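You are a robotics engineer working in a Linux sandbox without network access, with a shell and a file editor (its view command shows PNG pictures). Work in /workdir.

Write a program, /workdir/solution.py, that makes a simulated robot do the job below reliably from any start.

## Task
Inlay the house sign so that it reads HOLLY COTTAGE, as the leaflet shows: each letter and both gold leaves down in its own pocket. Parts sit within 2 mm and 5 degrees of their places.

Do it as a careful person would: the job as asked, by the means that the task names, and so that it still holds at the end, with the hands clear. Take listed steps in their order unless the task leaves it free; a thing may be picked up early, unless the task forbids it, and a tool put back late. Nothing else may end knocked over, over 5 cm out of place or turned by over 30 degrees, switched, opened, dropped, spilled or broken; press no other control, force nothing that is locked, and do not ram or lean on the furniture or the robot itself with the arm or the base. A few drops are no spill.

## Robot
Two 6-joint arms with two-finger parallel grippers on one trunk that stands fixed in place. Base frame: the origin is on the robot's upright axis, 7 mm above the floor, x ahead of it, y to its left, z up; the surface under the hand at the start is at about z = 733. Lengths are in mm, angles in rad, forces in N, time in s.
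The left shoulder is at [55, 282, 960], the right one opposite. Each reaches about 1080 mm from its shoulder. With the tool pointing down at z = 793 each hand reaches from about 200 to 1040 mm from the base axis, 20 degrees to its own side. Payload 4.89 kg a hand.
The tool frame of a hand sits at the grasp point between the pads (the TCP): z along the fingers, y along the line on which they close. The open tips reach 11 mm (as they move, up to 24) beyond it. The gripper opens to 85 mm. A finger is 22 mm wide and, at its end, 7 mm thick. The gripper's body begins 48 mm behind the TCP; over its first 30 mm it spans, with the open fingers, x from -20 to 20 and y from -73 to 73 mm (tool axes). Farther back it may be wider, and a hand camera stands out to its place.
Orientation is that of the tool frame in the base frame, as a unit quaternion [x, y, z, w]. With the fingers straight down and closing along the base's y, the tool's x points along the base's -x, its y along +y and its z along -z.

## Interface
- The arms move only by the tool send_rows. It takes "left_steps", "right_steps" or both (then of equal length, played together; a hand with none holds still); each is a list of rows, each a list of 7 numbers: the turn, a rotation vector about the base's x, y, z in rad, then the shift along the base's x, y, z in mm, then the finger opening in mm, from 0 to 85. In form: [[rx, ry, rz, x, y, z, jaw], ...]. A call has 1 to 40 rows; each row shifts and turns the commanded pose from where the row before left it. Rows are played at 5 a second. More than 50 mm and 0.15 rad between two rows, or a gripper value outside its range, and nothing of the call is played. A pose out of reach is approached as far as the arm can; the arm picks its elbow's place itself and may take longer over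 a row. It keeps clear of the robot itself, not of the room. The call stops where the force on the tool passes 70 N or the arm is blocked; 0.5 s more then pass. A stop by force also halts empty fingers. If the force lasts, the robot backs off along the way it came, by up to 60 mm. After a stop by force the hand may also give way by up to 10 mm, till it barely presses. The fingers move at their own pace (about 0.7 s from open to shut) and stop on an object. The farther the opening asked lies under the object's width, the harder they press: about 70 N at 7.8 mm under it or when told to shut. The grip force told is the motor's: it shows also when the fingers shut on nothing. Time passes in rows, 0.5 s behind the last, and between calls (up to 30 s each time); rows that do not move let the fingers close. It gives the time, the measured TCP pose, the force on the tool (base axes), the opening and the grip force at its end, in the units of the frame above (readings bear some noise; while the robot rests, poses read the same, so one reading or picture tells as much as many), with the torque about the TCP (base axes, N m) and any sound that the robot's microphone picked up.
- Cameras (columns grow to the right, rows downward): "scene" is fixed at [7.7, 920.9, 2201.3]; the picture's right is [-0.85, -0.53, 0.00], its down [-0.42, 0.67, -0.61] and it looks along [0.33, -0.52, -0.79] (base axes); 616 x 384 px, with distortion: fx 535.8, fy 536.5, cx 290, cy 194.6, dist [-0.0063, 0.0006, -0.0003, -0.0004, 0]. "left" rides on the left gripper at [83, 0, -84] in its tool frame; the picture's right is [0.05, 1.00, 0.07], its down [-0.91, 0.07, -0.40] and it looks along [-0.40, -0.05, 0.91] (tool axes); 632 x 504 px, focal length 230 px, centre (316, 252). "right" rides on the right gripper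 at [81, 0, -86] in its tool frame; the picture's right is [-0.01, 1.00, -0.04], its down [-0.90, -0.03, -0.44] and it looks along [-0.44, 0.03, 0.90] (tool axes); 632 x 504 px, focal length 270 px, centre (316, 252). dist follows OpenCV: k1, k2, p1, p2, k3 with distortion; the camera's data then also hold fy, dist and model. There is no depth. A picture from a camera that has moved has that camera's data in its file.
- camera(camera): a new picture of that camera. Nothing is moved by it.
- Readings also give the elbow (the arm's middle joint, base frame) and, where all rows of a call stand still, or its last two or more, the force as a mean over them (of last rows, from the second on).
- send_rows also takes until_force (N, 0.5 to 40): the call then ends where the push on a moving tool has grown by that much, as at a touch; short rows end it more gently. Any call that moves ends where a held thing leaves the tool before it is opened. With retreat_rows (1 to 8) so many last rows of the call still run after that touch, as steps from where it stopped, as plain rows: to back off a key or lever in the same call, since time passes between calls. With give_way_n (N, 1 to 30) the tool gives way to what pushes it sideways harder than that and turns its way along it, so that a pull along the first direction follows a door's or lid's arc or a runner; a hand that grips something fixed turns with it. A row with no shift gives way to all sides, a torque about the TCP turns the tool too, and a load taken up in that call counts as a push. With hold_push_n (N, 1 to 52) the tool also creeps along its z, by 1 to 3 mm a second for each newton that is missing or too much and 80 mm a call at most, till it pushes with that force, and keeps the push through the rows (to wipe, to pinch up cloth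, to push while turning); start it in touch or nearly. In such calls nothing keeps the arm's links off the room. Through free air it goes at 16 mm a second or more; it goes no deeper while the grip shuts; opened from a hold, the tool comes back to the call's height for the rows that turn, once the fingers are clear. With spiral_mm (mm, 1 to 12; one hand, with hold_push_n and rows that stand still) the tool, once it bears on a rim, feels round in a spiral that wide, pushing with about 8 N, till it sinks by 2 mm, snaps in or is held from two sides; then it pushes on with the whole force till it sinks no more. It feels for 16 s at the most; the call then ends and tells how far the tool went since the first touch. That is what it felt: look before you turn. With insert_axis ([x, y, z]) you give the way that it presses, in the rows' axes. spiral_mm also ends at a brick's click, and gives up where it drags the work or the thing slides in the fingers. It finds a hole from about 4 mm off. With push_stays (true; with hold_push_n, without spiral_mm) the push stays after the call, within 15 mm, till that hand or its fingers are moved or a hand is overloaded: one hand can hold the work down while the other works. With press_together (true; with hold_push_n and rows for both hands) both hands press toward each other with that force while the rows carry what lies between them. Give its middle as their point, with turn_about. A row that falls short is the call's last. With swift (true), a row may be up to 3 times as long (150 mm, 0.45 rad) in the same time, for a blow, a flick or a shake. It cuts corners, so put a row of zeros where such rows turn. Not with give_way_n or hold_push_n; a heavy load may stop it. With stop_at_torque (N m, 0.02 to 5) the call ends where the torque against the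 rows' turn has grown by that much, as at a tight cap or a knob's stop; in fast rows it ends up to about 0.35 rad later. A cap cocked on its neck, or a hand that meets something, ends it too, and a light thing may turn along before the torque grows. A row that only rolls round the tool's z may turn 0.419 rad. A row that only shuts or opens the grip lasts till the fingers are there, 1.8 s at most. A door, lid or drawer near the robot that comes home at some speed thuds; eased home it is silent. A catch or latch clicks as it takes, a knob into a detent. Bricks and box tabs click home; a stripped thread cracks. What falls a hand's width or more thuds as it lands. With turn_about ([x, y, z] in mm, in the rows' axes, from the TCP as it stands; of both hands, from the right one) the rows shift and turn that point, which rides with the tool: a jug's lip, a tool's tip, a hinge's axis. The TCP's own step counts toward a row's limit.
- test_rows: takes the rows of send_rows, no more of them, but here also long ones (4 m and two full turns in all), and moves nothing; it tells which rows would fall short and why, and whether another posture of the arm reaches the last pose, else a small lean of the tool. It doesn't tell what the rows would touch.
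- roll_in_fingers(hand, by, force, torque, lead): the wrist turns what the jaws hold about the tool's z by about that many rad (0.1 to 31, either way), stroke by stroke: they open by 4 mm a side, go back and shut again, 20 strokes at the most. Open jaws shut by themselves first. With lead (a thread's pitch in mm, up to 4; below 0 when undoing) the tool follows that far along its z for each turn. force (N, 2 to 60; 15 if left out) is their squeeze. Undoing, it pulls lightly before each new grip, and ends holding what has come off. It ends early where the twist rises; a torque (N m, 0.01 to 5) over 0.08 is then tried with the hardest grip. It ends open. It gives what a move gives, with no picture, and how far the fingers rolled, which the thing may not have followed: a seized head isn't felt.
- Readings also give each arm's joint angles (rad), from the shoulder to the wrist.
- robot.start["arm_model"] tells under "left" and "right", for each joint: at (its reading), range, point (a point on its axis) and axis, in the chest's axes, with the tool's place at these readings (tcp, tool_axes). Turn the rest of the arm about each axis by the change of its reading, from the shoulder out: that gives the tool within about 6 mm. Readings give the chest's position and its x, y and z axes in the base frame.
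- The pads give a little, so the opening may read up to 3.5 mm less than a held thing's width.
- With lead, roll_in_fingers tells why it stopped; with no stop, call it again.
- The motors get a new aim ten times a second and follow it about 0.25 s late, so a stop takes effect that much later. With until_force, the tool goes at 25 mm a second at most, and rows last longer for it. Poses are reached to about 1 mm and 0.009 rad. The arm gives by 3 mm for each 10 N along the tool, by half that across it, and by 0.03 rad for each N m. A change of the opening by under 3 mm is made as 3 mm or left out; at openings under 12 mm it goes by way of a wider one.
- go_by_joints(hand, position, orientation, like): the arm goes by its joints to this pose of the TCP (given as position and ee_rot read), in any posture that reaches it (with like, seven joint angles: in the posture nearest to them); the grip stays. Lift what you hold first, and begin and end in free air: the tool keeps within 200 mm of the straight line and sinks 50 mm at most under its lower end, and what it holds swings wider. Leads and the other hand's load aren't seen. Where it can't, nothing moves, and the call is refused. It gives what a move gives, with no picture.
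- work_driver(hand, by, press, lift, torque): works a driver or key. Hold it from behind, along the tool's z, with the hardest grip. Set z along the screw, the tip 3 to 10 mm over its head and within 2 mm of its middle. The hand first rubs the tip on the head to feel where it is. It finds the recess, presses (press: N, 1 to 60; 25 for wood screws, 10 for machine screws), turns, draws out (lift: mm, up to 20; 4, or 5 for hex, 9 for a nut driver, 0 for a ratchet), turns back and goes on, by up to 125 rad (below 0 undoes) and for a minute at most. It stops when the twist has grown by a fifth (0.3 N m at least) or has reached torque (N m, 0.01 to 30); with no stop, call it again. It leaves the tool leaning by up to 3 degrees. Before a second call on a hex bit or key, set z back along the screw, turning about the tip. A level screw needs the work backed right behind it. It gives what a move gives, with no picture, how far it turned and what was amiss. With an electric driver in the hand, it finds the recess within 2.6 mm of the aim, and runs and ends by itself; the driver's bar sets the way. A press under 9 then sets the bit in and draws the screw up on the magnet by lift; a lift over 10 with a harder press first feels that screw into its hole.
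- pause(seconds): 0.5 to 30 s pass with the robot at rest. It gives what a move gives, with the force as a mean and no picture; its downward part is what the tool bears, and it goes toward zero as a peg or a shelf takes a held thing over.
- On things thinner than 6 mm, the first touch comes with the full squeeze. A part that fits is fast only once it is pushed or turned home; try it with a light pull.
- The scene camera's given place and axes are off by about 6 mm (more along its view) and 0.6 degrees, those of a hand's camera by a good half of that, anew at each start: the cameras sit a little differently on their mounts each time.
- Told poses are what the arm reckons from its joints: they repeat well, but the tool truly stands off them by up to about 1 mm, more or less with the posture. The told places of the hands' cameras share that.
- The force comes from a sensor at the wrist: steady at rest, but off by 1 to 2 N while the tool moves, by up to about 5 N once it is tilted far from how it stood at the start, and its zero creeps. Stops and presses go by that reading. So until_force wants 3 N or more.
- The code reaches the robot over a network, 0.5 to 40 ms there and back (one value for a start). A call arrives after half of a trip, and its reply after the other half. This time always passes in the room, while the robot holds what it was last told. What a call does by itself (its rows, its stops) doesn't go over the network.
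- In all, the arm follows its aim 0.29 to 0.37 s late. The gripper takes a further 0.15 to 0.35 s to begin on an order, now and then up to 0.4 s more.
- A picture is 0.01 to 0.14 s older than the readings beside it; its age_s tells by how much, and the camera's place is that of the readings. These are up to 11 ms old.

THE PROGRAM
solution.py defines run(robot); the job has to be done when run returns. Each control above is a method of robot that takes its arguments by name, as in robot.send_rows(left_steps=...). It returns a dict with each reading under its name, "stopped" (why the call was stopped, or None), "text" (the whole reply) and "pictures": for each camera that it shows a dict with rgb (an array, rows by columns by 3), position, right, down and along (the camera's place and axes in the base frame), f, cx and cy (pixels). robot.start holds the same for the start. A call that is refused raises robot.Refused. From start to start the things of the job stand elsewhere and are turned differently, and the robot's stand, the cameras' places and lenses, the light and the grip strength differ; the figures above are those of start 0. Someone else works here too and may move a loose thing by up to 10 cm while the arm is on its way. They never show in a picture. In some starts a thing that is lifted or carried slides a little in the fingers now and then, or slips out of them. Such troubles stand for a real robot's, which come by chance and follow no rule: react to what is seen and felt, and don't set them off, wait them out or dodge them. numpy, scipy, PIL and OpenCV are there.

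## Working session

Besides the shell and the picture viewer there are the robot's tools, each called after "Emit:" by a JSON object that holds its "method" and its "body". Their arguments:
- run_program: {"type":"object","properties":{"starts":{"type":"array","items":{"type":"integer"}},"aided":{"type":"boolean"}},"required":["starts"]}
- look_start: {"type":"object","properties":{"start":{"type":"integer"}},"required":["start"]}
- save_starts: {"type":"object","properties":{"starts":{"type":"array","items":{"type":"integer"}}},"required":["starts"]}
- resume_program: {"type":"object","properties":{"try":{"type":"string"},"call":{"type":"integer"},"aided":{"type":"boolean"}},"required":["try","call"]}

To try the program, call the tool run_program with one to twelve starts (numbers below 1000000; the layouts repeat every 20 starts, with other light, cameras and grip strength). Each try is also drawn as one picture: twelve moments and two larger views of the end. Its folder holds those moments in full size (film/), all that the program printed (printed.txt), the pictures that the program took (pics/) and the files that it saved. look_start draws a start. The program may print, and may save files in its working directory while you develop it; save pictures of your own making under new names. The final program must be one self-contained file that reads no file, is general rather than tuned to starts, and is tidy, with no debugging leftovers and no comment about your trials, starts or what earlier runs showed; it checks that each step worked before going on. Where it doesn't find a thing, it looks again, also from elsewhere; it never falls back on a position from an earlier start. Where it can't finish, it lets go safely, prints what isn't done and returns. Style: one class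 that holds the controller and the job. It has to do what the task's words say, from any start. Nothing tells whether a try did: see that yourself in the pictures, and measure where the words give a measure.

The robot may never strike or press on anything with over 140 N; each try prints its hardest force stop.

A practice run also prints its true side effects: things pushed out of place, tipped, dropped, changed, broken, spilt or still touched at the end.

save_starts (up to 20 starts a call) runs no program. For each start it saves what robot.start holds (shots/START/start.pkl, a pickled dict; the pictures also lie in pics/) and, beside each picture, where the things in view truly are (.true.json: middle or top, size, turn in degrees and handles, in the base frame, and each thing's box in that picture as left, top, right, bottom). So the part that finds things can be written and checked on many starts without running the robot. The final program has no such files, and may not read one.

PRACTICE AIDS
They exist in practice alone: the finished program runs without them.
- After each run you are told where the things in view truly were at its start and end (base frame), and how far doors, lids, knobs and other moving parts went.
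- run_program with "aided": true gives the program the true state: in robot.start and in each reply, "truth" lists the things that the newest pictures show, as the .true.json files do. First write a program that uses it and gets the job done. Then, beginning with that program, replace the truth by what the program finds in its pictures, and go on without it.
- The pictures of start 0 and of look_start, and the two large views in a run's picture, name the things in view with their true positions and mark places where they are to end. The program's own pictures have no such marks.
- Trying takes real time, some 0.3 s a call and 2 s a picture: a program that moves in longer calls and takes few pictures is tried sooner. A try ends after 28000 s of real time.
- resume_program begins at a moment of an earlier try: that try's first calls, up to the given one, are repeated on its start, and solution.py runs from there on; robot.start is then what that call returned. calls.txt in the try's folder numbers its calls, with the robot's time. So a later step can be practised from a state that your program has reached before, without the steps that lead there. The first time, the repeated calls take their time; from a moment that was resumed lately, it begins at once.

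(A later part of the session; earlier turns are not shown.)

Emit:
{"method": "run_program", "body": {"starts": [0,6,13], "aided": true}}

```text
start 0: the program crashed; ended at 528 s after 296 calls; force stops 0; side effects: none; picture: runs/010_start0/film.png
truly, at the start (base frame, mm): house sign plaque middle [702.0, -16.0, 745.0], turned -179.0 degrees; letter h inlay middle [793.0, -253.0, 747.0], turned -170.0 degrees; letter o inlay middle [620.0, -231.0, 753.0], turned -72.0 degrees; letter l inlay middle [814.0, 330.0, 747.0], turned -12.0 degrees; letter l inlay middle [717.0, -350.0, 747.0], turned -118.0 degrees; letter y inlay middle [777.0, 278.0, 747.0], turned -26.0 degrees; letter c inlay middle [842.0, 214.0, 747.0], turned 18.0 degrees; letter o inlay middle [645.0, 200.0, 741.0], turned -89.0 degrees; letter t inlay middle [648.0, 396.0, 741.0], turned -127.0 degrees; letter t inlay middle [489.0, -264.0, 741.0], turned -47.0 degrees; letter a inlay middle [785.0, 215.0, 747.0], turned -34.0 degrees; letter g inlay middle [561.0, -178.0, 741.0], turned 59.0 degrees; letter e inlay middle [717.0, -297.0, 747.0], turned 72.0 degrees; holly leaf inlay middle [873.0, 321.0, 747.0], turned -138.0 degrees; holly leaf inlay middle [817.0, -328.0, 747.0], turned 48.0 degrees; first letter board middle [808.0, 281.0, 739.0], turned -117.0 degrees
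truly, at the end (base frame, mm): house sign plaque middle [706.0, -18.0, 745.0], turned -180.0 degrees; letter h inlay middle [786.0, -46.0, 760.0], turned -180.0 degrees; letter o inlay middle [742.0, -46.0, 760.0], turned 0.0 degrees; letter l inlay middle [665.0, -47.0, 760.0], turned -180.0 degrees; letter l inlay middle [701.0, -46.0, 760.0], turned -180.0 degrees; letter y inlay middle [628.0, -47.0, 760.0], turned -180.0 degrees; letter c inlay middle [832.0, 29.0, 760.0], turned -180.0 degrees; letter o inlay middle [787.0, 28.0, 760.0], turned 0.0 degrees; letter t inlay middle [744.0, 28.0, 760.0], turned -180.0 degrees; letter t inlay middle [703.0, 28.0, 760.0], turned -180.0 degrees; letter a inlay middle [664.0, 28.0, 760.0], turned -180.0 degrees; letter g inlay middle [618.0, 28.0, 760.0], turned -179.0 degrees; letter e inlay middle [578.0, 28.0, 760.0], turned -180.0 degrees; holly leaf inlay middle [573.0, -48.0, 760.0], turned -140.0 degrees; holly leaf inlay middle [838.0, -47.0, 760.0], turned -39.0 degrees; blue t-shirt middle [458.0, -734.0, 774.0], its own corners (two of the hem, then the upper outer ends) [[490.0, -620.0, 735.0], [475.0, -748.0, 735.0], [374.0, -616.0, 736.0], [541.0, -675.0, 734.0]], the middle of its top edge [410.0, -861.0, 739.0], 13% lying open
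Not done: []
Traceback (most recent call last):
  File "solution.py", line 1401, in run
    pickle.dump(dict(views=VIEWS, bare=np.packbits(job.bare), votes=job.paper_votes.astype(np.int8), plaque_pose=job.plaque_pose, scale=job.plaque and job.plaque.scale), open('log.pkl', 'wb'))
                                                                    ^^^^^^^^^^^^^^^
AttributeError: 'SignInlayer' object has no attribute 'paper_votes'

start 6: the program crashed; ended at 510 s after 291 calls; force stops 0; side effects: none; picture: runs/010_start6/film.png
truly, at the start (base frame, mm): house sign plaque middle [722.0, -177.0, 756.0], turned -178.0 degrees; letter h inlay middle [622.0, 205.0, 753.0], turned 150.0 degrees; letter o inlay middle [663.0, -486.0, 759.0], turned -88.0 degrees; letter l inlay middle [720.0, -466.0, 759.0], turned 105.0 degrees; letter l inlay middle [684.0, -376.0, 759.0], turned -168.0 degrees; letter y inlay middle [851.0, 84.0, 759.0], turned 15.0 degrees; letter c inlay middle [613.0, -409.0, 759.0], turned -175.0 degrees; letter o inlay middle [644.0, 78.0, 753.0], turned 177.0 degrees; letter t inlay middle [762.0, 133.0, 759.0], turned -103.0 degrees; letter t inlay middle [791.0, -436.0, 759.0], turned 157.0 degrees; letter a inlay middle [908.0, 61.0, 759.0], turned 64.0 degrees; letter g inlay middle [502.0, -457.0, 753.0], turned -72.0 degrees; letter e inlay middle [856.0, 172.0, 759.0], turned 30.0 degrees; holly leaf inlay middle [927.0, 154.0, 759.0], turned 171.0 degrees; holly leaf inlay middle [798.0, -506.0, 759.0], turned 97.0 degrees; second letter board middle [705.0, -454.0, 752.0], turned -84.0 degrees
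truly, at the end (base frame, mm): house sign plaque middle [723.0, -177.0, 756.0], turned -178.0 degrees; letter h inlay middle [794.0, -201.0, 769.0], turned -178.0 degrees; letter o inlay middle [755.0, -202.0, 769.0], turned 2.0 degrees; letter l inlay middle [687.0, -205.0, 769.0], turned -178.0 degrees; letter l inlay middle [719.0, -203.0, 769.0], turned -178.0 degrees; letter y inlay middle [655.0, -205.0, 769.0], turned -178.0 degrees; letter c inlay middle [833.0, -133.0, 769.0], turned -178.0 degrees; letter o inlay middle [793.0, -134.0, 769.0], turned 3.0 degrees; letter t inlay middle [719.0, -137.0, 769.0], turned -178.0 degrees; letter t inlay middle [756.0, -135.0, 769.0], turned -178.0 degrees; letter a inlay middle [685.0, -138.0, 769.0], turned -178.0 degrees; letter g inlay middle [645.0, -139.0, 769.0], turned -177.0 degrees; letter e inlay middle [608.0, -141.0, 769.0], turned -178.0 degrees; holly leaf inlay middle [607.0, -208.0, 769.0], turned -138.0 degrees; holly leaf inlay middle [841.0, -200.0, 769.0], turned -38.0 degrees; blue t-shirt middle [423.0, -834.0, 786.0], its own corners (two of the hem, then the upper outer ends) [[459.0, -722.0, 747.0], [438.0, -849.0, 747.0], [344.0, -712.0, 748.0], [508.0, -779.0, 747.0]], the middle of its top edge [369.0, -959.0, 751.0], 13% lying open
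Not done: []
Traceback (most recent call last):
  File "solution.py", line 1401, in run
    pickle.dump(dict(views=VIEWS, bare=np.packbits(job.bare), votes=job.paper_votes.astype(np.int8), plaque_pose=job.plaque_pose, scale=job.plaque and job.plaque.scale), open('log.pkl', 'wb'))
                                                                    ^^^^^^^^^^^^^^^
AttributeError: 'SignInlayer' object has no attribute 'paper_votes'

start 13: the program crashed; ended at 1005 s after 483 calls; force stops 0; side effects: none; picture: runs/010_start13/film.png
truly, at the start (base frame, mm): house sign plaque middle [802.0, 69.0, 746.0], turned 86.0 degrees; letter h inlay middle [617.0, 360.0, 742.0], turned 45.0 degrees; letter o inlay middle [897.0, 307.0, 748.0], turned 46.0 degrees; letter l inlay middle [792.0, 429.0, 748.0], turned -137.0 degrees; letter l inlay middle [817.0, -236.0, 748.0], turned 69.0 degrees; letter y inlay middle [610.0, -331.0, 742.0], turned 180.0 degrees; letter c inlay middle [748.0, 300.0, 748.0], turned 27.0 degrees; letter o inlay middle [800.0, 338.0, 748.0], turned 54.0 degrees; letter t inlay middle [597.0, 263.0, 742.0], turned 152.0 degrees; letter t inlay middle [631.0, -256.0, 742.0], turned -74.0 degrees; letter a inlay middle [862.0, -200.0, 748.0], turned 48.0 degrees; letter g inlay middle [733.0, -214.0, 748.0], turned -145.0 degrees; letter e inlay middle [802.0, -316.0, 748.0], turned -171.0 degrees; holly leaf inlay middle [925.0, 456.0, 752.0], turned -110.0 degrees; holly leaf inlay middle [857.0, -316.0, 748.0], turned -7.0 degrees; first letter board middle [822.0, 371.0, 741.0], turned -90.0 degrees
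truly, at the end (base frame, mm): house sign plaque middle [802.0, 69.0, 746.0], turned 86.0 degrees; letter h inlay middle [769.0, -7.0, 760.0], turned 86.0 degrees; letter o inlay middle [772.0, 36.0, 760.0], turned 86.0 degrees; letter l inlay middle [775.0, 76.0, 760.0], turned 86.0 degrees; letter l inlay middle [777.0, 111.0, 760.0], turned 86.0 degrees; letter y inlay middle [780.0, 146.0, 760.0], turned 86.0 degrees; letter c inlay middle [838.0, -56.0, 760.0], turned 86.0 degrees; letter o inlay middle [841.0, -14.0, 760.0], turned 86.0 degrees; letter t inlay middle [845.0, 29.0, 760.0], turned 86.0 degrees; letter t inlay middle [847.0, 69.0, 760.0], turned 86.0 degrees; letter a inlay middle [850.0, 107.0, 760.0], turned 86.0 degrees; letter g inlay middle [853.0, 150.0, 760.0], turned 86.0 degrees; letter e inlay middle [856.0, 190.0, 760.0], turned 86.0 degrees; holly leaf inlay middle [764.0, -58.0, 760.0], turned -134.0 degrees; holly leaf inlay middle [444.0, 65.0, 742.0], turned 45.0 degrees; second letter board middle [798.0, -254.0, 741.0], turned -91.0 degrees
h(hand)))  #DBG
  File "solution.py", line 1388, in keep
    if job.state['time_s'] > 1000 or sum(l.split()[1].isupper() for l in LOG) > 14: raise KeyError('watchdog')
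                                                                                    ^^^^^^^^^^^^^^^^^^^^^^^^^^
KeyError: 'watchdog'

Traceback (most recent call last):
  File "solution.py", line 1401, in run
    pickle.dump(dict(views=VIEWS, bare=np.packbits(job.bare), votes=job.paper_votes.astype(np.int8), plaque_pose=job.plaque_pose, scale=job.plaque and job.plaque.scale), open('log.pkl', 'wb'))
                                                                    ^^^^^^^^^^^^^^^
AttributeError: 'SignInlayer' object has no attribute 'paper_votes'
```

```bash
cd /workdir/dev && cat mk.sh && cat ed.py && cat dbg.py && cat p0_head.py | cut -c1-220
```

```text
#!/bin/sh
# mk.sh        -> debug build ;  mk.sh final -> clean build
cd /workdir
cat dev/p0_head.py dev/p1_vision.py dev/p2_ctrl.py dev/p3_job.py dev/dbg.py > dev/V.py
if [ "$1" = final ]; then cat dev/p0_head.py dev/p1_vision.py dev/p2_ctrl.py dev/p3_job.py | grep -v '#DBG' > solution.py; else cp dev/V.py solution.py; fi
python3 -c "import ast;ast.parse(open('/workdir/solution.py').read())"

H,Vi,C,J=['/workdir/dev/'+n for n in ('p0_head.py','p1_vision.py','p2_ctrl.py','p3_job.py')]
def sub(f,a,b):
    s=open(f).read(); assert s.count(a)==1,(s.count(a),a); open(f,'w').write(s.replace(a,b))
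def between(f,a,b,new):
    s=open(f).read(); i=s.index(a); j=s.index(b,i+1) if b else len(s); open(f,'w').write(s[:i]+new+s[j:])


import pickle, time, traceback
np.set_printoptions(suppress=True, linewidth=200, precision=2)
VIEWS = []
LOG = []
JOB = []
def fmt(o): return str(np.r_[o[:3], np.degrees(o[3:])].round(2))
def dbg(*a):
    t = JOB[0].state['time_s'] if JOB else 0
    LOG.append(f'{t:5.0f} ' + ' '.join(f'{x:.2f}' if isinstance(x, (float, np.floating)) else str(x) for x in a))
def keep(job, hand, view):
    if job.state['time_s'] > 1000 or sum(l.split()[1].isupper() for l in LOG) > 14: raise KeyError('watchdog')
    d = dict(vars(view)); d['rgb'] = None; d['hand'] = hand.name; d['plaque_pose'] = job.plaque_pose; d['scale'] = job.plaque and job.plaque.scale
    d['t'] = job.state['time_s']; d['filled'] = job.plaque and [p.filled for p in job.plaque.pockets]
    VIEWS.append(d); view.n = len(VIEWS) - 1
    return view
def run(robot):
    job = SignInlayer(robot); JOB[:] = [job]; t0 = time.time(); c0 = time.process_time()
    try:
        job.work()
    except Exception:
        dbg('CRASH', traceback.format_exc()); print(traceback.format_exc()[-300:])
    finally:
        open('log.txt', 'w').write('\n'.join(LOG) + '\n')
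        pickle.dump(dict(views=VIEWS, bare=np.packbits(job.bare), votes=job.paper_votes.astype(np.int8), plaque_pose=job.plaque_pose, scale=job.plaque and job.plaque.scale), open('log.pkl', 'wb'))
        print(' '.join(l.split()[0]+':'+l.split()[1] for l in LOG if l.split()[1].isupper() and l.split()[1]!='PARTS'))
        print('sim', job.state['time_s'], 'real', round(time.time() - t0), 'cpu', round(time.process_time() - c0), 'pics', len(VIEWS))
"""Inlays the house sign HOLLY COTTAGE in the leaflet's order: top row, bottom row, leaves.

The hand cameras are calibrated on the plaque.  Each part is found by its outline and gripped by
its upper half.  Over the plaque, the held part and its pocket are measured in one picture, and
the part is then felt into the pocket.  Lengths are in mm, angles in rad, poses are 4 x 4
matrices; the frame of a part or of the plaque lies in the middle of its top face.
"""
from itertools import combinations, product
from types import SimpleNamespace

import cv2
import numpy as np
from numpy.lib.stride_tricks import sliding_window_view
from numpy.linalg import inv, norm
from scipy.ndimage import gaussian_filter1d, maximum_filter
from scipy.optimize import least_squares
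from scipy.spatial import cKDTree
from scipy.spatial.transform import Rotation

# The design of the sign for a plaque 360 mm long; the actual size is measured.
LEAF = "leaf"
OUTLINES = {
    "H": "-17.98,21.48 -17.98,-21.48 -6.38,-21.48 -6.38,-5.27 6.38,-5.27 6.38,-21.48 "
         "17.98,-21.48 17.98,21.48 6.38,21.48 6.38,5.92 -6.38,5.92 -6.38,21.48",
    "O": "-3.45,22.12 -7.88,21.06 -12.21,18.74 -14.46,16.53 -16.38,13.93 -17.63,11.44 "
         "-19.11,6.49 -19.58,-0.76 -19.17,-6.13 -17.32,-12.39 -14.57,-16.51 -11.34,-19.35 "
         "-7.57,-21.12 -3.81,-22.02 1.55,-22.25 5.61,-21.67 9.54,-20.24 12.52,-18.36 "
         "14.99,-15.94 17.07,-12.54 18.36,-9.32 19.41,-3.6 19.54,0.4 19.08,6.15 18.15,9.88 "
         "16.81,13.16 14.81,16.14 12.46,18.47 8.85,20.61 5.03,21.85 1.11,22.24 | -0.9,11.92 "
         "2.34,11.45 4.49,10.26 6.42,8 7.61,3.75 7.58,-3.02 6.81,-7.3 4.91,-10.07 2,-11.67 "
         "-1.9,-11.66 -4.71,-10.2 -6.71,-7.32 -7.54,-3.76 -7.48,4.21 -6.51,7.89 -4.33,10.62",
    "L": "-15.05,21.48 -15.05,-21.48 15.05,-21.48 15.05,-10.41 -3.47,-10.41 -3.47,21.48",
    "Y": "-19.96,21.48 -5.65,-5 -5.65,-21.48 5.93,-21.48 5.93,-4.84 20.03,21.48 7.42,21.48 "
         "0.34,6.98 -6.71,21.48",
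    "C": "-3.09,22.07 -6.38,21.25 -9.37,20.05 -13.44,16.68 -15.9,12.65 -17.24,8.74 -18.03,3.59 "
         "-18.01,-4.54 -16.93,-9.44 -15.55,-13.33 -13.64,-16.21 -11.3,-18.66 -7.94,-20.7 "
         "-4.61,-21.71 -0.92,-22.28 4.33,-22.01 7.55,-21.23 10.05,-20.13 12.49,-18.54 "
         "14.57,-16.36 16.31,-13.4 17.77,-8.18 18.01,-4.09 7.42,-4.15 6.9,-7.23 5.47,-9.93 "
         "2.38,-11.79 -1.49,-11.71 -4.2,-9.73 -5.94,-5.24 -6.29,0.75 -6.06,4.56 -5.31,7.68 "
         "-3.69,10.44 -1.2,11.55 1.81,11.72 4.18,10.64 5.91,8.6 7.16,3.74 17.92,3.94 17.64,8.08 "
         "16.78,11.86 15.44,14.77 14.13,16.56 10.71,19.81 6.98,21.43 4.59,22.02 0.91,22.28",
    "T": "-17.57,21.48 -17.57,10.35 -5.82,10.35 -5.82,-21.48 5.82,-21.48 5.82,10.35 17.57,10.35 "
         "17.57,21.48",
    "A": "-6.78,21.48 -19.91,-21.48 -8.03,-21.48 -6.55,-15.52 6.05,-15.52 7.69,-21.48 "
         "19.91,-21.48 6.75,21.48 | -0.18,9.99 3.53,-5.67 -3.92,-5.67",
    "G": "-12.06,18.41 -14.87,15.5 -16.91,12.07 -18.38,7.32 -19,2.95 -19.16,-1.34 -18.35,-8.53 "
         "-16.85,-12.99 -15.08,-16.17 -12.61,-18.73 -10.47,-20.17 -7.86,-21.34 -3.8,-22.18 "
         "0.73,-22.24 3.89,-21.72 7.33,-20.58 11.84,-17.63 12.96,-21.53 18.87,-21.39 18.92,2.25 "
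         "-0.3,2.4 -0.17,-6.33 8.44,-6.5 6.37,-9.78 3.68,-11.67 -0.32,-11.84 -3.21,-10.95 "
         "-5.9,-8.38 -7.18,-4.32 -7.26,3.42 -6.53,7.05 -4.95,9.61 -2.37,11.33 1.3,11.95 "
         "4.45,11.16 6.51,9.5 8.4,5.87 19.1,5.96 18.4,10.48 17.1,13.76 15.32,16.32 13.19,18.38 "
         "10.63,19.94 7.39,21.29 2.77,22.23 -3.82,21.96 -8.54,20.48",
    "E": "-15.82,21.48 -15.82,-21.48 15.82,-21.48 15.82,-11.22 -4.14,-11.22 -4.14,-4.71 "
         "12.57,-4.71 12.57,5.22 -4.14,5.22 -4.14,11.18 15.37,11.18 15.37,21.48",
    LEAF: "23.2,0.5 19.24,2.41 15.23,6.26 12.71,11.27 8.07,10.73 3.91,11.6 0.5,13.65 -0.75,13.65 "
          "-4.36,11.57 -8.42,10.72 -13.1,11.28 -14.92,6.54 -18.17,2.75 -21.9,0.45 -21.9,-0.45 "
          "-18.17,-2.75 -14.92,-6.54 -13.1,-11.28 -8.42,-10.72 -4.36,-11.57 -0.75,-13.65 "
          "0.5,-13.65 3.91,-11.6 8.07,-10.73 12.71,-11.27 15.23,-6.26 19.24,-2.41 23.2,-0.5",
}
STEPS = [
    [("H", -79.76, 28.89, 0), ("O", -36.02, 28.88, 0), ("L", 4.91, 28.9, 0),
     ("L", 41.34, 28.9, 0), ("Y", 77.69, 28.91, 0)],
    [("C", -125.81, -46.19, 0), ("O", -82.02, -46.2, 0), ("T", -38.65, -46.14, 0),
     ("T", 2.9, -46.14, 0), ("A", 41.76, -46.14, 0), ("G", 86.94, -46.14, 0),
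     ("E", 127.99, -46.15, 0)],
    [(LEAF, -132.22, 28.97, 140), (LEAF, 132.06, 29.0, 40)],
]
PART_THICKNESS = 16.07
PLAQUE_THICKNESS = 23.6
POCKET_DEPTH = 5.3
POCKET_PLAY = 0.38
GOLD_LINE_WIDTH = 2.9
PLAQUE_MARGIN = 8.2
BETWEEN_ROWS = -8.6
LEAFLET_WIDTH, LEAFLET_HEIGHT, LEAFLET_LEAN = 410.0, 300.0, 0.55

# Ways to hold a part: turn of the closing line from the part's y in degrees, shift across that
# line, and how much less secure the hold is than the best one.
GRASPS = {
    "H": [(0, 0, 0), (90, 0, 0), (90, 9, 1), (90, -9, 1)],
    "O": [(0, 0, 0), (90, 0, 0), (0, 5, 1), (0, -5, 1), (90, 5, 1), (90, -5, 1),
          (20, 0, 4), (-20, 0, 4), (45, 0, 4), (-45, 0, 4), (70, 0, 4), (-70, 0, 4)],
    "L": [(0, -6, 0), (0, -11, 1), (0, 0, 1), (90, -13, 2), (90, -19, 3), (90, 8, 3)],
    "Y": [(0, 0, 0), (90, -21, 4), (90, 15, 6)],
    "C": [(0, 0, 0), (0, 5, 1), (0, -5, 1), (90, 0, 1), (45, 0, 4), (-45, 0, 4)],
    "T": [(0, 0, 0), (0, 6, 1), (0, -6, 1), (90, 13, 2), (90, 19, 3), (90, -8, 3)],
    "A": [(0, 0, 0), (90, -15, 6), (90, 0, 7)],
    "G": [(0, 0, 0), (0, 5, 1), (0, -5, 1), (90, 0, 1), (90, -5, 2), (45, 0, 5), (-45, 0, 4)],
    "E": [(0, 0, 0), (0, 7, 1), (0, -7, 1), (90, 13, 2), (90, -13, 2)],
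    LEAF: [(11, 0, 0), (-11, 0, 0), (48, 0, 4), (-48, 0, 4), (90, 0, 6)],
}
# The tool may lean about the closing line, in degrees, to reach a far part.
LEANS = (0, 8, -8, 16, -16, 26, -26)
NEARLY_SYMMETRIC = ("H", LEAF)
ONE_SIDED = ("L", "G")
# Bounds of the faces' hues, counted from the hue of the bare wood in the pockets.
CREAM = ((-0.42, 0.1), (-0.09, 0.7))
GOLD = ((-0.2, -3.0), (0.25, -0.27))

TEMPLATE_STEP, TEMPLATE_HALF = 1.5, 20
CHART_LOW, CHART_HIGH, CHART_STEP = np.array([250, -801]), np.array([1249, 801]), 3.0
ROUGH_TABLE_HEIGHT = 738.0
# Where to look for parts: ahead of the plaque's middle and to either side of it.
SURVEY_PLACES = ((-160, 330), (70, 310))
SEARCH_PLACES = ((-50, 420), (-60, 230), (130, 400), (-240, 380), (-240, 140), (0, 70),
                 (130, 220), (-130, 580), (70, 580))

# How far a fit may stray from its guess: along x, y, z and about x, y, z.
LYING = (20, 20, 4, 0.08, 0.08, 0.5)
COCKED = (20, 20, 6, 0.3, 0.3, 0.5)
LEVEL = (20, 20, 4, 0.001, 0.001, 0.5)
IN_PLANE = (5, 5, 0.02, 0.001, 0.001, 0.2)
PLAQUE_NEARBY = (5, 5, 0.3, 0.0005, 0.0005, 0.03)
PLAQUE_ANYWHERE = (30, 30, 30, 0.03, 0.03, 0.1)

DOWN = np.diag([-1.0, 1.0, -1.0, 1.0])
HALF_TURN = np.diag([-1.0, -1.0, 1.0, 1.0])
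OPEN = 85.0
VIEWING_JAW = 72.0
SQUEEZE = 10.0
FINGER_WIDTH, FINGER_THICKNESS = 22.0, 7.5
TIPS_OVER_PLAQUE = 2.2
WRIST_RANGE = 2.93
TRAVEL_HEIGHT = 60.0
HOVER_HEIGHT = 28.0
ARM_GIVE = 0.45
# Balls round the open fingers, a held part, the gripper, its camera and the wrist: x, y, z, radius.
HAND_BALLS = np.array([(0, 45, 5, 14), (0, -45, 5, 14), (0, 0, 20, 28), (0, 55, -45, 24),
                       (0, -55, -45, 24), (0, 0, -120, 48), (83, 0, -95, 38), (0, 0, -240, 65)])
```

```bash
cd /workdir/dev && cat p1_vision.py
```

```text
# ---------------------------------------------------------------------------------- geometry

def pose(place=(0, 0, 0), turn=(0, 0, 0)):
    result = np.eye(4)
    result[:3, :3] = cv2.Rodrigues(np.array(turn, float))[0]
    result[:3, 3] = place
    return result


def flat(place, yaw):
    return pose(place, (0, 0, yaw))


def apply(frame, points):
    return np.asarray(points) @ frame[:3, :3].T + frame[:3, 3]


def raised(frame, height):
    return pose((0, 0, height)) @ frame


def at_height(frame, z):
    return raised(frame, z - frame[2, 3])


def levelled(frame):
    return flat(frame[:3, 3], yaw_of(frame))


def yaw_of(frame):
    return np.arctan2(frame[1, 0] - frame[0, 1], frame[0, 0] + frame[1, 1])


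def tilt_of(frame):
    return np.arccos(min(1.0, abs(frame[2, 2])))


def wrap(angle):
    return (angle + np.pi) % (2 * np.pi) - np.pi


def offset(a, b):
    """Shift and turn that lead from pose a to pose b, in the axes of a."""
    step = inv(a) @ b
    return np.r_[step[:3, 3], Rotation.from_matrix(step[:3, :3]).as_rotvec()]


def distance(a, b):
    return norm(a[:2, 3] - b[:2, 3])


def in_space(xy, z=0.0):
    return np.concatenate([xy, np.full(xy.shape[:-1] + (1,), z)], -1)


def grid(low, high, step):
    return np.stack(np.meshgrid(np.arange(low[0], high[0] + step / 2, step),
                                np.arange(low[1], high[1] + step / 2, step)), -1)


def sides(ring):
    """Directions, lengths and outward normals of a polygon's sides."""
    along = np.roll(ring, -1, 0) - ring
    length = norm(along, axis=1)
    along = along / length[:, None]
    return along, length, np.c_[along[:, 1], -along[:, 0]]


def widened(ring, by):
    after = sides(ring)[2]
    before = np.roll(after, 1, 0)
    return ring + by * (after + before) / (1 + (after * before).sum(1))[:, None]


def along_outline(rings, step, trim=1.0):
    """Evenly spaced points of an outline with their normals, leaving out sharp corners."""
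    points, normals = [], []
    for ring in rings:
        along, length, outward = sides(ring)
        run = np.r_[0, np.cumsum(length)]
        at = np.linspace(0, run[-1], int(run[-1] / step), endpoint=False) + step / 2
        sharp = (along * np.roll(along, 1, 0)).sum(1) < 0.75
        at = at[(abs(at[:, None] - run[np.r_[sharp, sharp[0]]]) >= trim).all(1)]
        side = np.searchsorted(run, at) - 1
        points.append(ring[side] + along[side] * (at - run[side])[:, None])
        normals.append(outward[side])
    return in_space(np.concatenate(points)), in_space(np.concatenate(normals))


def filled(rings, shape):
    """Mask of polygons that are given in pixels."""
    rings = [np.round(np.clip(ring, -1e4, 1e4) * 16).astype(np.int32) for ring in rings]
    return cv2.fillPoly(np.zeros(shape, np.uint8), rings, 1, shift=4)


def part_shape(kind, scale, face_down=False):
    rings = [np.array([pair.split(",") for pair in ring.split()], float) * scale
             for ring in OUTLINES[kind].split("|")]
    if face_down:
        rings = [ring[::-1] * [-1, 1] for ring in rings]
    points, normals = along_outline(rings, 1.0)
    solid = filled([(ring + 30) * 2 for ring in rings], (121, 121))
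    face = cv2.erode(solid, np.ones((11, 11)))
    return SimpleNamespace(kind=kind, face_down=face_down, rings=rings, points=points,
                           normals=normals, rim=along_outline(rings[:1], 0.5, 0)[0], solid=solid,
                           face=in_space(grid((-30, -30), (30, 30), 1.5)[face[::3, ::3] > 0]),
                           thickness=PART_THICKNESS * scale, scale=scale)


def plaque_shape(scale):
    x = np.linspace(171.9, -171.9, 61)
    line = np.vstack([[(-171.9, -87.17), (171.9, -87.17)], np.c_[x, 86.96 - 8.037e-4 * x * x]])
    pockets = []
    for step, row in enumerate(STEPS):
        for kind, x, y, degrees in row:
            place = flat((x * scale, y * scale, 0), np.radians(degrees))
            shape = part_shape(kind, scale)
            rings = [apply(place, in_space(widened(ring, POCKET_PLAY * scale)))[:, :2]
                     for ring in shape.rings]
            pockets.append(SimpleNamespace(kind=kind, step=step, pose=place, shape=shape,
                                           rings=rings, filled=False))
    return SimpleNamespace(scale=scale, pockets=pockets, line=along_outline([line * scale], 3, 6),
                           rim=widened(line, PLAQUE_MARGIN) * scale,
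                           edges=along_outline([r for p in pockets for r in p.rings], 2, 1.5))


def tip_length(jaw):
    """How far the fingertips reach beyond the TCP at this opening."""
    return np.sqrt(57.15 ** 2 - (jaw / 2 - 5.5) ** 2) - 32.4


def grasps_of(shape):
    """The ways to hold a part, each with the tool's pose in the part's frame."""
    grasps = []
    mirror = -1 if shape.face_down else 1
    for degrees, shift, cost in GRASPS[shape.kind]:
        line = flat((0, 0, 0), mirror * np.radians(degrees))
        line = line @ pose((mirror * shift * shape.scale, 0, 0))
        rim = apply(inv(line), shape.rim)
        between = rim[abs(rim[:, 0]) < FINGER_WIDTH / 2, 1]
        width = np.ptp(between)
        depth = shape.thickness - POCKET_DEPTH * shape.scale - TIPS_OVER_PLAQUE
        tips = line @ pose((0, between.min() + width / 2, -depth))
        for lean in np.radians(LEANS):
            corner = FINGER_WIDTH / 2 * abs(np.sin(lean))
            tool = tips @ pose((0, 0, corner), (0, lean, 0)) @ pose((0, 0, tip_length(width)))
            grasps += [SimpleNamespace(tool=tool @ way, tips=tips, width=width, sides=degrees,
                                       cost=cost + 18 * abs(lean))
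                       for way in (DOWN, DOWN @ HALF_TURN)]
    return grasps


def finger_room(place, grasp, obstacles):
    """The play that the more hemmed-in finger has beside a part at this place."""
    near = apply(inv(place @ grasp.tips), obstacles)
    in_line = (abs(near[:, 0]) < FINGER_WIDTH / 2 + 1.5) & (near[:, 2] > -1.5)
    beside = abs(near[in_line, 1]) - grasp.width / 2
    return np.min(beside[beside > -1], initial=np.inf) - FINGER_THICKNESS


# ---------------------------------------------------------------------------------- pictures

def told_pose(picture):
    result = pose(picture["position"])
    axes = np.stack([picture["right"], picture["down"], picture["along"]], 1)
    result[:3, :3] = Rotation.from_matrix(axes).as_matrix()
    return result


def make_view(picture, correction=np.eye(4), tool=None, jaw=0.0):
    told = told_pose(picture)
    return SimpleNamespace(rgb=picture["rgb"].astype(np.float32), told=told, tool=tool, jaw=jaw,
                           pose=told @ correction, f=picture["f"],
                           centre=np.array([picture["cx"], picture["cy"]]) - 0.5)


def project(view, points):
    seen = (points - view.pose[:3, 3]) @ view.pose[:3, :3]
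    return seen[..., :2] / np.maximum(seen[..., 2:], 1) * view.f + view.centre


def unproject(view, pixels, z):
    rays = in_space((pixels - view.centre) / view.f, 1.0) @ view.pose[:3, :3].T
    return view.pose[:3, 3] + rays * ((z - view.pose[2, 3]) / np.minimum(rays[..., 2:], -1e-3))


def sample(image, pixels):
    return cv2.remap(image, pixels.astype(np.float32), None, cv2.INTER_LINEAR,
                     borderMode=cv2.BORDER_REPLICATE)


def hue_at(view, points):
    """Logarithms of red and of blue over green, as their median at these points."""
    colours = np.log(sample(view.rgb, project(view, points)[None])[0] + 3)
    return np.median(colours[:, ::2] - colours[:, 1:2], 0)


def along_sight(view, frame, rise):
    """Shifts a frame along the line of sight till it has risen by so much."""
    ray = frame[:3, 3] - view.pose[:3, 3]
    return pose(ray * rise / ray[2]) @ frame


def in_sight(view, points):
    """Which points are inside the picture and not behind the camera's own gripper."""
    pixels = project(view, points)
    free = ((pixels > 4) & (pixels < np.array(view.rgb.shape[1::-1]) - 5)).all(-1)
    if view.tool is None:
        return free
    eye = apply(inv(view.tool), view.pose[:3, 3])
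    rays = apply(inv(view.tool), points) - eye
    for x in (13, 0, -13):
        share = (x - eye[0]) / np.minimum(rays[..., 0], -1e-6)
        aside = abs(eye[1] + share * rays[..., 1]) - view.jaw / 2
        behind = tip_length(view.jaw) - eye[2] - share * rays[..., 2]
        finger = (behind > -2) & (aside > -2.5) & (aside < 10 + 0.5 * behind)
        free &= ~((share < 1) & (finger | (behind > 38)))
    return free


def silhouettes(view, parts, margin):
    """Mask of the pixels that these parts may cover."""
    mask = np.zeros(view.rgb.shape[:2], np.uint8)
    for part in parts:
        top = in_space(part.shape.rings[0])
        corners = apply(part.pose, np.vstack([top, top - (0, 0, part.shape.thickness)]))
        hull = cv2.convexHull(project(view, corners).astype(np.float32))[:, 0]
        mask |= filled([hull], mask.shape)
    return cv2.dilate(mask, np.ones((2 * margin + 1,) * 2, np.uint8))


def cross_sections(view, frame, points, normals, steps):
    """Pixels and picture normals of outline points, and the colours across the outline."""
    pixels = project(view, apply(frame, points))
    along = project(view, apply(frame, points + 0.1 * np.cross((0, 0, 1), normals))) - pixels
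    along /= norm(along, axis=1)[:, None] + 1e-12
    across = np.c_[-along[:, 1], along[:, 0]]
    line = pixels[:, None] + across[:, None] * steps[:, None]
    colours = sum(sample(view.rgb, line + along[:, None] * k) for k in (-0.8, 0, 0.8)) / 3
    return pixels, across, colours


def slope(sections):
    return 2 * gaussian_filter1d(sections, 1.2, axis=1, order=1, mode="nearest")


def nearest_peaks(response, steps, reach, ample):
    """Place and weight of the clear peak nearest to the middle of each cross section."""
    response = np.maximum(response, 0)
    peak = (response >= np.roll(response, 1, 1)) & (response > np.roll(response, -1, 1))
    weight = (peak & (abs(steps) <= reach)) * response / (response + ample)
    best = (weight * np.exp(-0.5 * (steps / reach) ** 2)).argmax(1).clip(1, len(steps) - 2)
    rows = np.arange(len(best))
    a, b, c = (response[rows, best + k] for k in (-1, 0, 1))
    place = steps[best] + np.clip(0.25 * (a - c) / np.minimum(a - 2 * b + c, -1e-9), -1, 1)
    return place, weight[rows, best]


def align(frame, sightings, prior, spread, tolerance, swell=1e-3):
    """Moves a frame till its outline points lie on the edges found for them.

    A sighting is (view, points, edge pixels, edge normals, weights).  The frame is held to the
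    prior pose within spread; the whole outline may look wider or thinner by about swell pixels.
    """
    spread = np.r_[spread, swell] * 2
    grown = 0.0
    for _ in range(3):
        slopes, misses = [], []
        for view, points, edges, across, _ in sightings:
            to_camera = inv(view.pose) @ frame
            seen = apply(to_camera, points)
            depth = np.maximum(seen[:, 2:], 1)
            ray = seen[:, :2] / depth
            pull = np.c_[across, -(across * ray).sum(1)] * view.f / depth @ to_camera[:3, :3]
            slopes.append(np.c_[pull, np.cross(points, pull), np.ones(len(points))])
            misses.append(((ray * view.f + view.centre - edges) * across).sum(1) + grown)
        miss = np.concatenate(misses)
        weight = np.concatenate([s[4] for s in sightings]) / (1 + (miss / tolerance) ** 2)
        system = np.vstack([np.vstack(slopes) * weight[:, None], np.diag(1 / spread)])
        wanted = np.r_[miss * weight, np.r_[offset(prior, frame), grown] / spread]
        step = -np.linalg.solve(system.T @ system, system.T @ wanted)
        frame, grown = frame @ pose(step[:3], step[3:6]), grown + step[6]
    return frame, miss


# ---------------------------------------------------------------------------------- the plaque

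def fit_plaque(view, plaque, guess, spread, reaches=(6, 4, 2.5, 1.5), covered=()):
    """Pose of the plaque from its gold line and open pockets, and the share of them found."""
    cover = silhouettes(view, covered, 4)

    def usable(points, normals):
        world = apply(frame, points)
        keep = in_sight(view, world) & (sample(cover, project(view, world)[None])[0] == 0)
        return points[keep], normals[keep]

    frame = guess
    for reach in reaches:
        steps = np.arange(-reach - 3, reach + 3.1, 0.5)
        (line, outward), (rims, normals) = usable(*plaque.line), usable(*plaque.edges)
        if len(line) < 10:
            return guess, 0.0
        half = outward * GOLD_LINE_WIDTH * plaque.scale / 2
        pixels, across, middle = cross_sections(view, frame, line, outward, steps)
        rise, fall = (slope(cross_sections(view, frame, line + side, outward, steps)[2][..., 0])
                      for side in (-half, half))
        ridge = np.sqrt(rise.clip(0) * (-fall).clip(0)) / (middle[..., 0].mean(1)[:, None] + 10)
        place, weight = nearest_peaks(ridge, steps, reach, 0.1)
        sightings = [(view, line, pixels + across * place[:, None], across, weight)]
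        if len(rims):
            pixels, across, colours = cross_sections(view, frame, rims, normals, steps)
            red, green = colours[..., 0], colours[..., 1]
            wood = np.percentile(green / (red + 1), 25)
            paint = (green - wood * red) / (green.mean(1)[:, None] + 10)
            place, weight = nearest_peaks(slope(paint), steps, reach, 0.05)
            sightings.append((view, rims, pixels + across * place[:, None], across, 0.6 * weight))
        frame, miss = align(frame, sightings, guess, spread, 0.45 * reach)
    found = (abs(miss) < 0.8) & (np.concatenate([s[4] for s in sightings]) > 0.2)
    return frame, found.mean()


def find_plaque(view, z, scales):
    """Searches a whole picture for the plaque near height z: (quality, pose, scale)."""
    step, half = 4.0, 54
    ground = in_space(grid((100, -750), (1250, 750), step), z)

    def pattern(image):
        return cv2.GaussianBlur(image, (0, 0), 0.8) - cv2.GaussianBlur(image, (0, 0), 4)

    colours = sample(cv2.GaussianBlur(view.rgb, (0, 0), 0.8), project(view, ground))
    green = (colours[..., 1] - colours[..., 0]) / (colours[..., 1] + colours[..., 0] + 30)
    picture = (np.tanh(pattern(green) / 0.04) * in_sight(view, ground)).astype(np.float32)
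    matches = []
    for scale in scales:
        plaque = plaque_shape(scale)
        rings = [plaque.rim] + [ring for pocket in plaque.pockets for ring in pocket.rings]
        for yaw in np.radians(np.arange(0, 360, 4)):
            turn = flat((0, 0, 0), yaw)[:2, :2]
            mask = filled([ring @ turn.T / step + half for ring in rings], (2 * half + 1,) * 2)
            template = pattern(mask.astype(np.float32))
            _, score, _, (x, y) = cv2.minMaxLoc(cv2.matchTemplate(picture, template, cv2.TM_CCORR))
            matches.append((score / norm(template), flat(ground[y + half, x + half], yaw), plaque))
    fits = []
    for _, guess, plaque in sorted(matches, key=lambda match: -match[0])[:3]:
        frame, quality = fit_plaque(view, plaque, guess, (50, 50, 50, 0.01, 0.01, 1),
                                    (9, 6, 6, 4, 2.5, 1.5))
        fits.append((quality, frame, plaque.scale))
    return max(fits, key=lambda fit: fit[0])


def adjust_camera(sightings, guess, level=None):
    """Makes sightings of the plaque agree with each other and with its felt height.

    Gives the correction of the camera's told pose, the plaque's pose, the factor on its size,
    and the misfit that is left, as a multiple of the usual scatter.
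    """
    def misses(x):
        rows = [x[:6] / (3, 3, 6, 0.007, 0.007, 0.007), [(x[8] - (level or x[8])) / 0.05]]
        for told, seen in filter(None, sightings):
            resized = pose(seen[:3, 3] * (x[10] - 1)) @ seen
            rows.append(offset(flat(x[6:9], x[9]), told @ pose(x[:3], x[3:6]) @ resized)
                        / (0.2, 0.2, 0.2, 0.001, 0.001, 0.001))
        return np.concatenate(rows)

    fit = least_squares(misses, np.r_[np.zeros(6), guess[:3, 3], yaw_of(guess), 1], x_scale="jac")
    x = fit.x
    return pose(x[:3], x[3:6]), flat(x[6:9], x[9]), x[10], np.sqrt(np.mean(fit.fun ** 2))


# ---------------------------------------------------------------------------------- the parts

def visible_edges(view, shape, frame, with_base):
    """Points and normals of the edges of a part that show clearly in a picture."""
    top, normals = shape.points, shape.normals
    base = top - (0, 0, shape.thickness)
    pixels, across, _ = cross_sections(view, frame, top, normals, np.zeros(1))
    wall = ((project(view, apply(frame, base)) - pixels) * across).sum(1)
    # A side wall that shows as a thin strip blurs both of its edges.
    clear, low = (wall < 0.3) | (wall > 3.5), (wall > 3.5) & with_base
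    if with_base:
        rays = apply(inv(frame), view.pose[:3, 3]) - base
        heights = np.linspace(0.3, 1.2, 7)[:, None, None] * shape.thickness
        passed = (base + rays * heights / np.maximum(rays[:, 2:], 1))[..., :2]
        low &= sample(shape.solid, (passed + 30) * 2).max(0) == 0
    return np.vstack([top[clear], base[low]]), np.vstack([normals[clear], normals[low]])


def fit_part(views, shape, guess, spread, reaches=(4, 3, 2, 1.5), held=False):
    """Fits a part's outline to one or more pictures."""
    frame = guess
    for reach in reaches:
        steps = np.arange(-reach - 3, reach + 3.1, 0.5)
        sightings = []
        for view in views:
            points, normals = visible_edges(view, shape, frame, held)
            pixels, across, colours = cross_sections(view, frame, points, normals, steps)
            keep = in_sight(view, apply(frame, points)) | held
            bright = colours.mean(2).max(1)[:, None] + 10
            place, weight = nearest_peaks(norm(slope(colours), axis=2) / bright, steps, reach, 0.1)
            edges = pixels + across * place[:, None]
            sightings.append((view, points[keep], edges[keep], across[keep], weight[keep]))
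        frame, miss = align(frame, sightings, guess, spread, 0.35 * reach, swell=0.15)
    weight = np.concatenate([s[4] for s in sightings])
    found = np.exp(-0.5 * (miss / 0.5) ** 2) * np.minimum(1, weight / 0.35)
    quality = found.sum() / max(len(found), 0.5 * len(views) * len(shape.points))
    return SimpleNamespace(kind=shape.kind, shape=shape, pose=frame, quality=quality, views=views,
                           examiner=None)


def fit_held_part(view, shape, expected):
    """Fits the part between the fingers, which may have slid along the pads."""
    fits = [fit_part([view], shape, expected, IN_PLANE, (3, 2, 1.5), held=True)]
    for ahead, down in product(np.arange(-10, 10.1, 2), (0, 3, 6)):
        guess = pose(ahead * view.tool[:3, 0] * (1, 1, 0) - (0, 0, down)) @ expected
        fit = fit_part([view], shape, guess, IN_PLANE, (3, 2, 1.5), held=True)
        moved = norm(project(view, fit.pose[:3, 3]) - project(view, fits[0].pose[:3, 3])) > 2
        if moved and fit.quality > fits[0].quality + 0.1:
            fits.append(fit)
    return max(fits, key=lambda fit: fit.quality)


def part_templates(shapes):
    """Edge patterns of all shapes at all turns, as rows of one matrix."""
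    size = 2 * TEMPLATE_HALF + 1
    rows, labels = [], []
    for shape in shapes:
        for yaw in np.radians(np.arange(0, 180 if shape.kind == "O" else 360, 7.5)):
            turn = flat((0, 0, 0), yaw)
            angle = 2 * (yaw + np.arctan2(shape.normals[:, 1], shape.normals[:, 0]))
            layers = np.zeros((3, size, size), np.float32)
            for layer, points, values in zip(layers, (shape.points, shape.points, shape.face),
                                             (np.cos(angle), np.sin(angle), -0.5)):
                at = apply(turn, points)[:, :2] / TEMPLATE_STEP + TEMPLATE_HALF
                columns, lines = (np.clip(1 - abs(at[:, k, None] - np.arange(size)), 0, 1)
                                  for k in (0, 1))
                layer += (lines.T * values) @ columns / len(points)
            rows.append(layers.ravel())
            labels.append((shape, yaw))
    return np.array(rows), labels


def find_parts(view, templates, centre, radius):
    """Fits of all that looks like a part within a radius of a point and about as high."""
    patterns, labels = templates
    z = centre[2]
    extent = radius + TEMPLATE_HALF * TEMPLATE_STEP
    ground = in_space(grid(centre[:2] - extent, centre[:2] + extent, TEMPLATE_STEP), z)
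    pixels_per_step = TEMPLATE_STEP * view.f / (view.pose[2, 3] - z)
    smooth = cv2.GaussianBlur(view.rgb, (0, 0), max(0.5, 0.3 * pixels_per_step))
    top = np.log(sample(smooth, project(view, ground)) + 25)
    gx, gy = cv2.Scharr(top, -1, 1, 0) / 32, cv2.Scharr(top, -1, 0, 1) / 32
    xx, yy, xy = (gx * gx).sum(2), (gy * gy).sum(2), (gx * gy).sum(2)
    visible = in_sight(view, ground)
    field = np.stack([xx - yy, 2 * xy, xx + yy]) * visible / (xx + yy + 0.05 ** 2)
    busy = visible & (cv2.blur(field[2], (25, 25)) > 0.12)
    busy &= norm(ground[..., :2] - centre[:2], axis=-1) < radius - TEMPLATE_STEP
    windows = sliding_window_view(field, (3,) + (2 * TEMPLATE_HALF + 1,) * 2)[0]

    def scores_at(cells):
        patches = windows[cells[:, 0] - TEMPLATE_HALF, cells[:, 1] - TEMPLATE_HALF]
        return patches.reshape(len(cells), -1) @ patterns.T

    best = np.zeros(busy.shape, np.float32)
    cells = np.argwhere(busy)
    for first in range(0, len(cells), 2000):
        chunk = cells[first:first + 2000]
        best[chunk[:, 0], chunk[:, 1]] = scores_at(chunk).max(1)
    peaks = np.argwhere((best == maximum_filter(best, 7)) & (best > 0.28))
    fits = []
    for peak in sorted(peaks, key=lambda cell: -best[tuple(cell)])[:70]:
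        near = cells[abs(cells - peak).max(1) <= 3]
        scores = scores_at(near)
        tried = []
        for index in np.argsort(-scores.max(0))[:12]:
            shape, yaw = labels[index]
            if scores[:, index].max() < 0.8 * scores.max() or len(tried) == 4:
                break
            if any(shape is other and abs(wrap(yaw - turn)) < 0.5 for other, turn in tried):
                continue
            tried.append((shape, yaw))
            guess = flat(ground[tuple(near[scores[:, index].argmax()])], yaw)
            fit = fit_part([view], shape, guess, LYING, (1.5 + pixels_per_step // 1, 2, 1.5, 1.5))
            fit.match = scores[:, index].max()
            fits.append(fit)
    return [fit for fit in fits if fit.quality > 0.8]


def overlap(a, b):
    """Whether two fits claim the same space, so that only one of them can be a part."""
    if distance(a.pose, b.pose) > 50:
        return False
    face = apply(inv(a.pose) @ b.pose, b.shape.face)
    hull = cv2.convexHull(a.shape.rings[0].astype(np.float32))[:, 0]
    inside = sample(filled([(hull + 30) * 2], a.shape.solid.shape), (face[None, :, :2] + 30) * 2)
    return inside.mean() > 0.2


def distinct(fits):
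    """The best of each group of fits that claim the same space."""
    parts = []
    for fit in sorted(fits, key=lambda fit: -fit.quality - 0.5 * fit.match):
        if not any(overlap(part, fit) for part in parts):
            parts.append(fit)
    return parts


# ---------------------------------------------------------------------------------- the table

def table_colour(view, plaque_rim, z):
    """Logarithm of the table's colour round the plaque, or None if it isn't in view."""
    ring = np.vstack([along_outline([widened(plaque_rim, by)], 5)[0] for by in (30, 45)])
    ring = (ring + (0, 0, z))[in_sight(view, ring + (0, 0, z))]
    if len(ring) < 100:
        return None
    colours = np.log(sample(view.rgb, project(view, ring)[None])[0] + 10)
    low, high = np.percentile(colours.sum(1), (45, 75))
    return np.median(colours[(colours.sum(1) >= low) & (colours.sum(1) <= high)], 0)


def bare_table(view, ground, colour):
    """Mask over a grid on the table of where a picture shows it bare."""
    top = np.log(sample(cv2.GaussianBlur(view.rgb, (0, 0), 1.2), project(view, ground)) + 10)
    light = (top - colour).mean(2)
    tint = cv2.blur(top - colour - light[..., None], (3, 3))
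    rough = abs(top - cv2.GaussianBlur(top, (0, 0), 2)).max(2)
    return (abs(light) < 0.6) & (abs(tint).max(2) < 0.12) & (rough < 0.06)


def triangulate(views):
    """Points in space of the features that two of these pictures have in common."""
    sift, matcher, features, points = cv2.SIFT_create(contrastThreshold=0.025), cv2.BFMatcher(), [], []
    for view in views:
        keys, looks = sift.detectAndCompute(view.rgb[..., 0].astype(np.uint8), None)
        if len(keys) > 10:
            pixels = np.array([key.pt for key in keys])
            rays = in_space((pixels - view.centre) / view.f, 1.0) @ view.pose[:3, :3].T
            features.append((view.pose[:3, 3], rays / norm(rays, axis=1)[:, None], looks))
    for (eye, rays, looks), (other_eye, other_rays, other_looks) in combinations(features, 2):
        pairs = np.array([(match.queryIdx, match.trainIdx, match.distance < 280)
                          for best in matcher.knnMatch(looks, other_looks, 2) for match in best])
        a, b, base = rays[pairs[:, 0]], other_rays[pairs[:, 1]], other_eye - eye
        cosine = (a * b).sum(1)
        depth = (a @ base - cosine * (b @ base)) / (1.000001 - cosine ** 2)
        met = eye + a * depth[:, None]
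        miss = norm(np.cross(met - other_eye, b), axis=1)
        points.append(met[(pairs[:, 2] > 0) & (miss < 2.5) & (cosine < 0.99) & (depth > 100)])
    return np.vstack(points + [np.zeros((0, 3))])


def find_leaflet(views, table_height):
    """The leaning leaflet from its print: the middle of its foot, x leading away, and half its width."""
    points = triangulate(views) - (0, 0, table_height)
    points = points[(points[:, 2] > 40) & (points[:, 2] < LEAFLET_HEIGHT) & (points[:, 0] > 400)]
    best, yaw = np.zeros(len(points), bool), 0
    for turn in np.radians(np.arange(-60, 60, 1)):
        depth = points @ (np.cos(turn), np.sin(turn), -LEAFLET_LEAN)
        counts, edges = np.histogram(depth, np.arange(0, 1400, 2))
        on_sheet = abs(depth - edges[gaussian_filter1d(counts * 1.0, 2).argmax()]) < 7
        if on_sheet.sum() > best.sum():
            best, yaw = on_sheet, turn
    if best.sum() < 40:
        return None
    behind, aside, up = apply(flat((0, 0, 0), -yaw), points[best]).T
    right, left = np.sort(aside)[[2, -3]]
    foot = (np.median(behind - LEAFLET_LEAN * up), (left + right) / 2, table_height)
    return SimpleNamespace(pose=flat((0, 0, 0), yaw) @ pose(foot), half=(left - right) / 2)


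def leaflet_gaps(leaflet, points, border):
    """How far points are from the leaflet, taken to be wider than its print by a border."""
    behind, aside, up = apply(inv(leaflet.pose), points).T
    before = (LEAFLET_LEAN * up - behind) / np.hypot(1, LEAFLET_LEAN)
    return np.max([before, abs(aside) - leaflet.half - border, up - LEAFLET_HEIGHT], 0)
```

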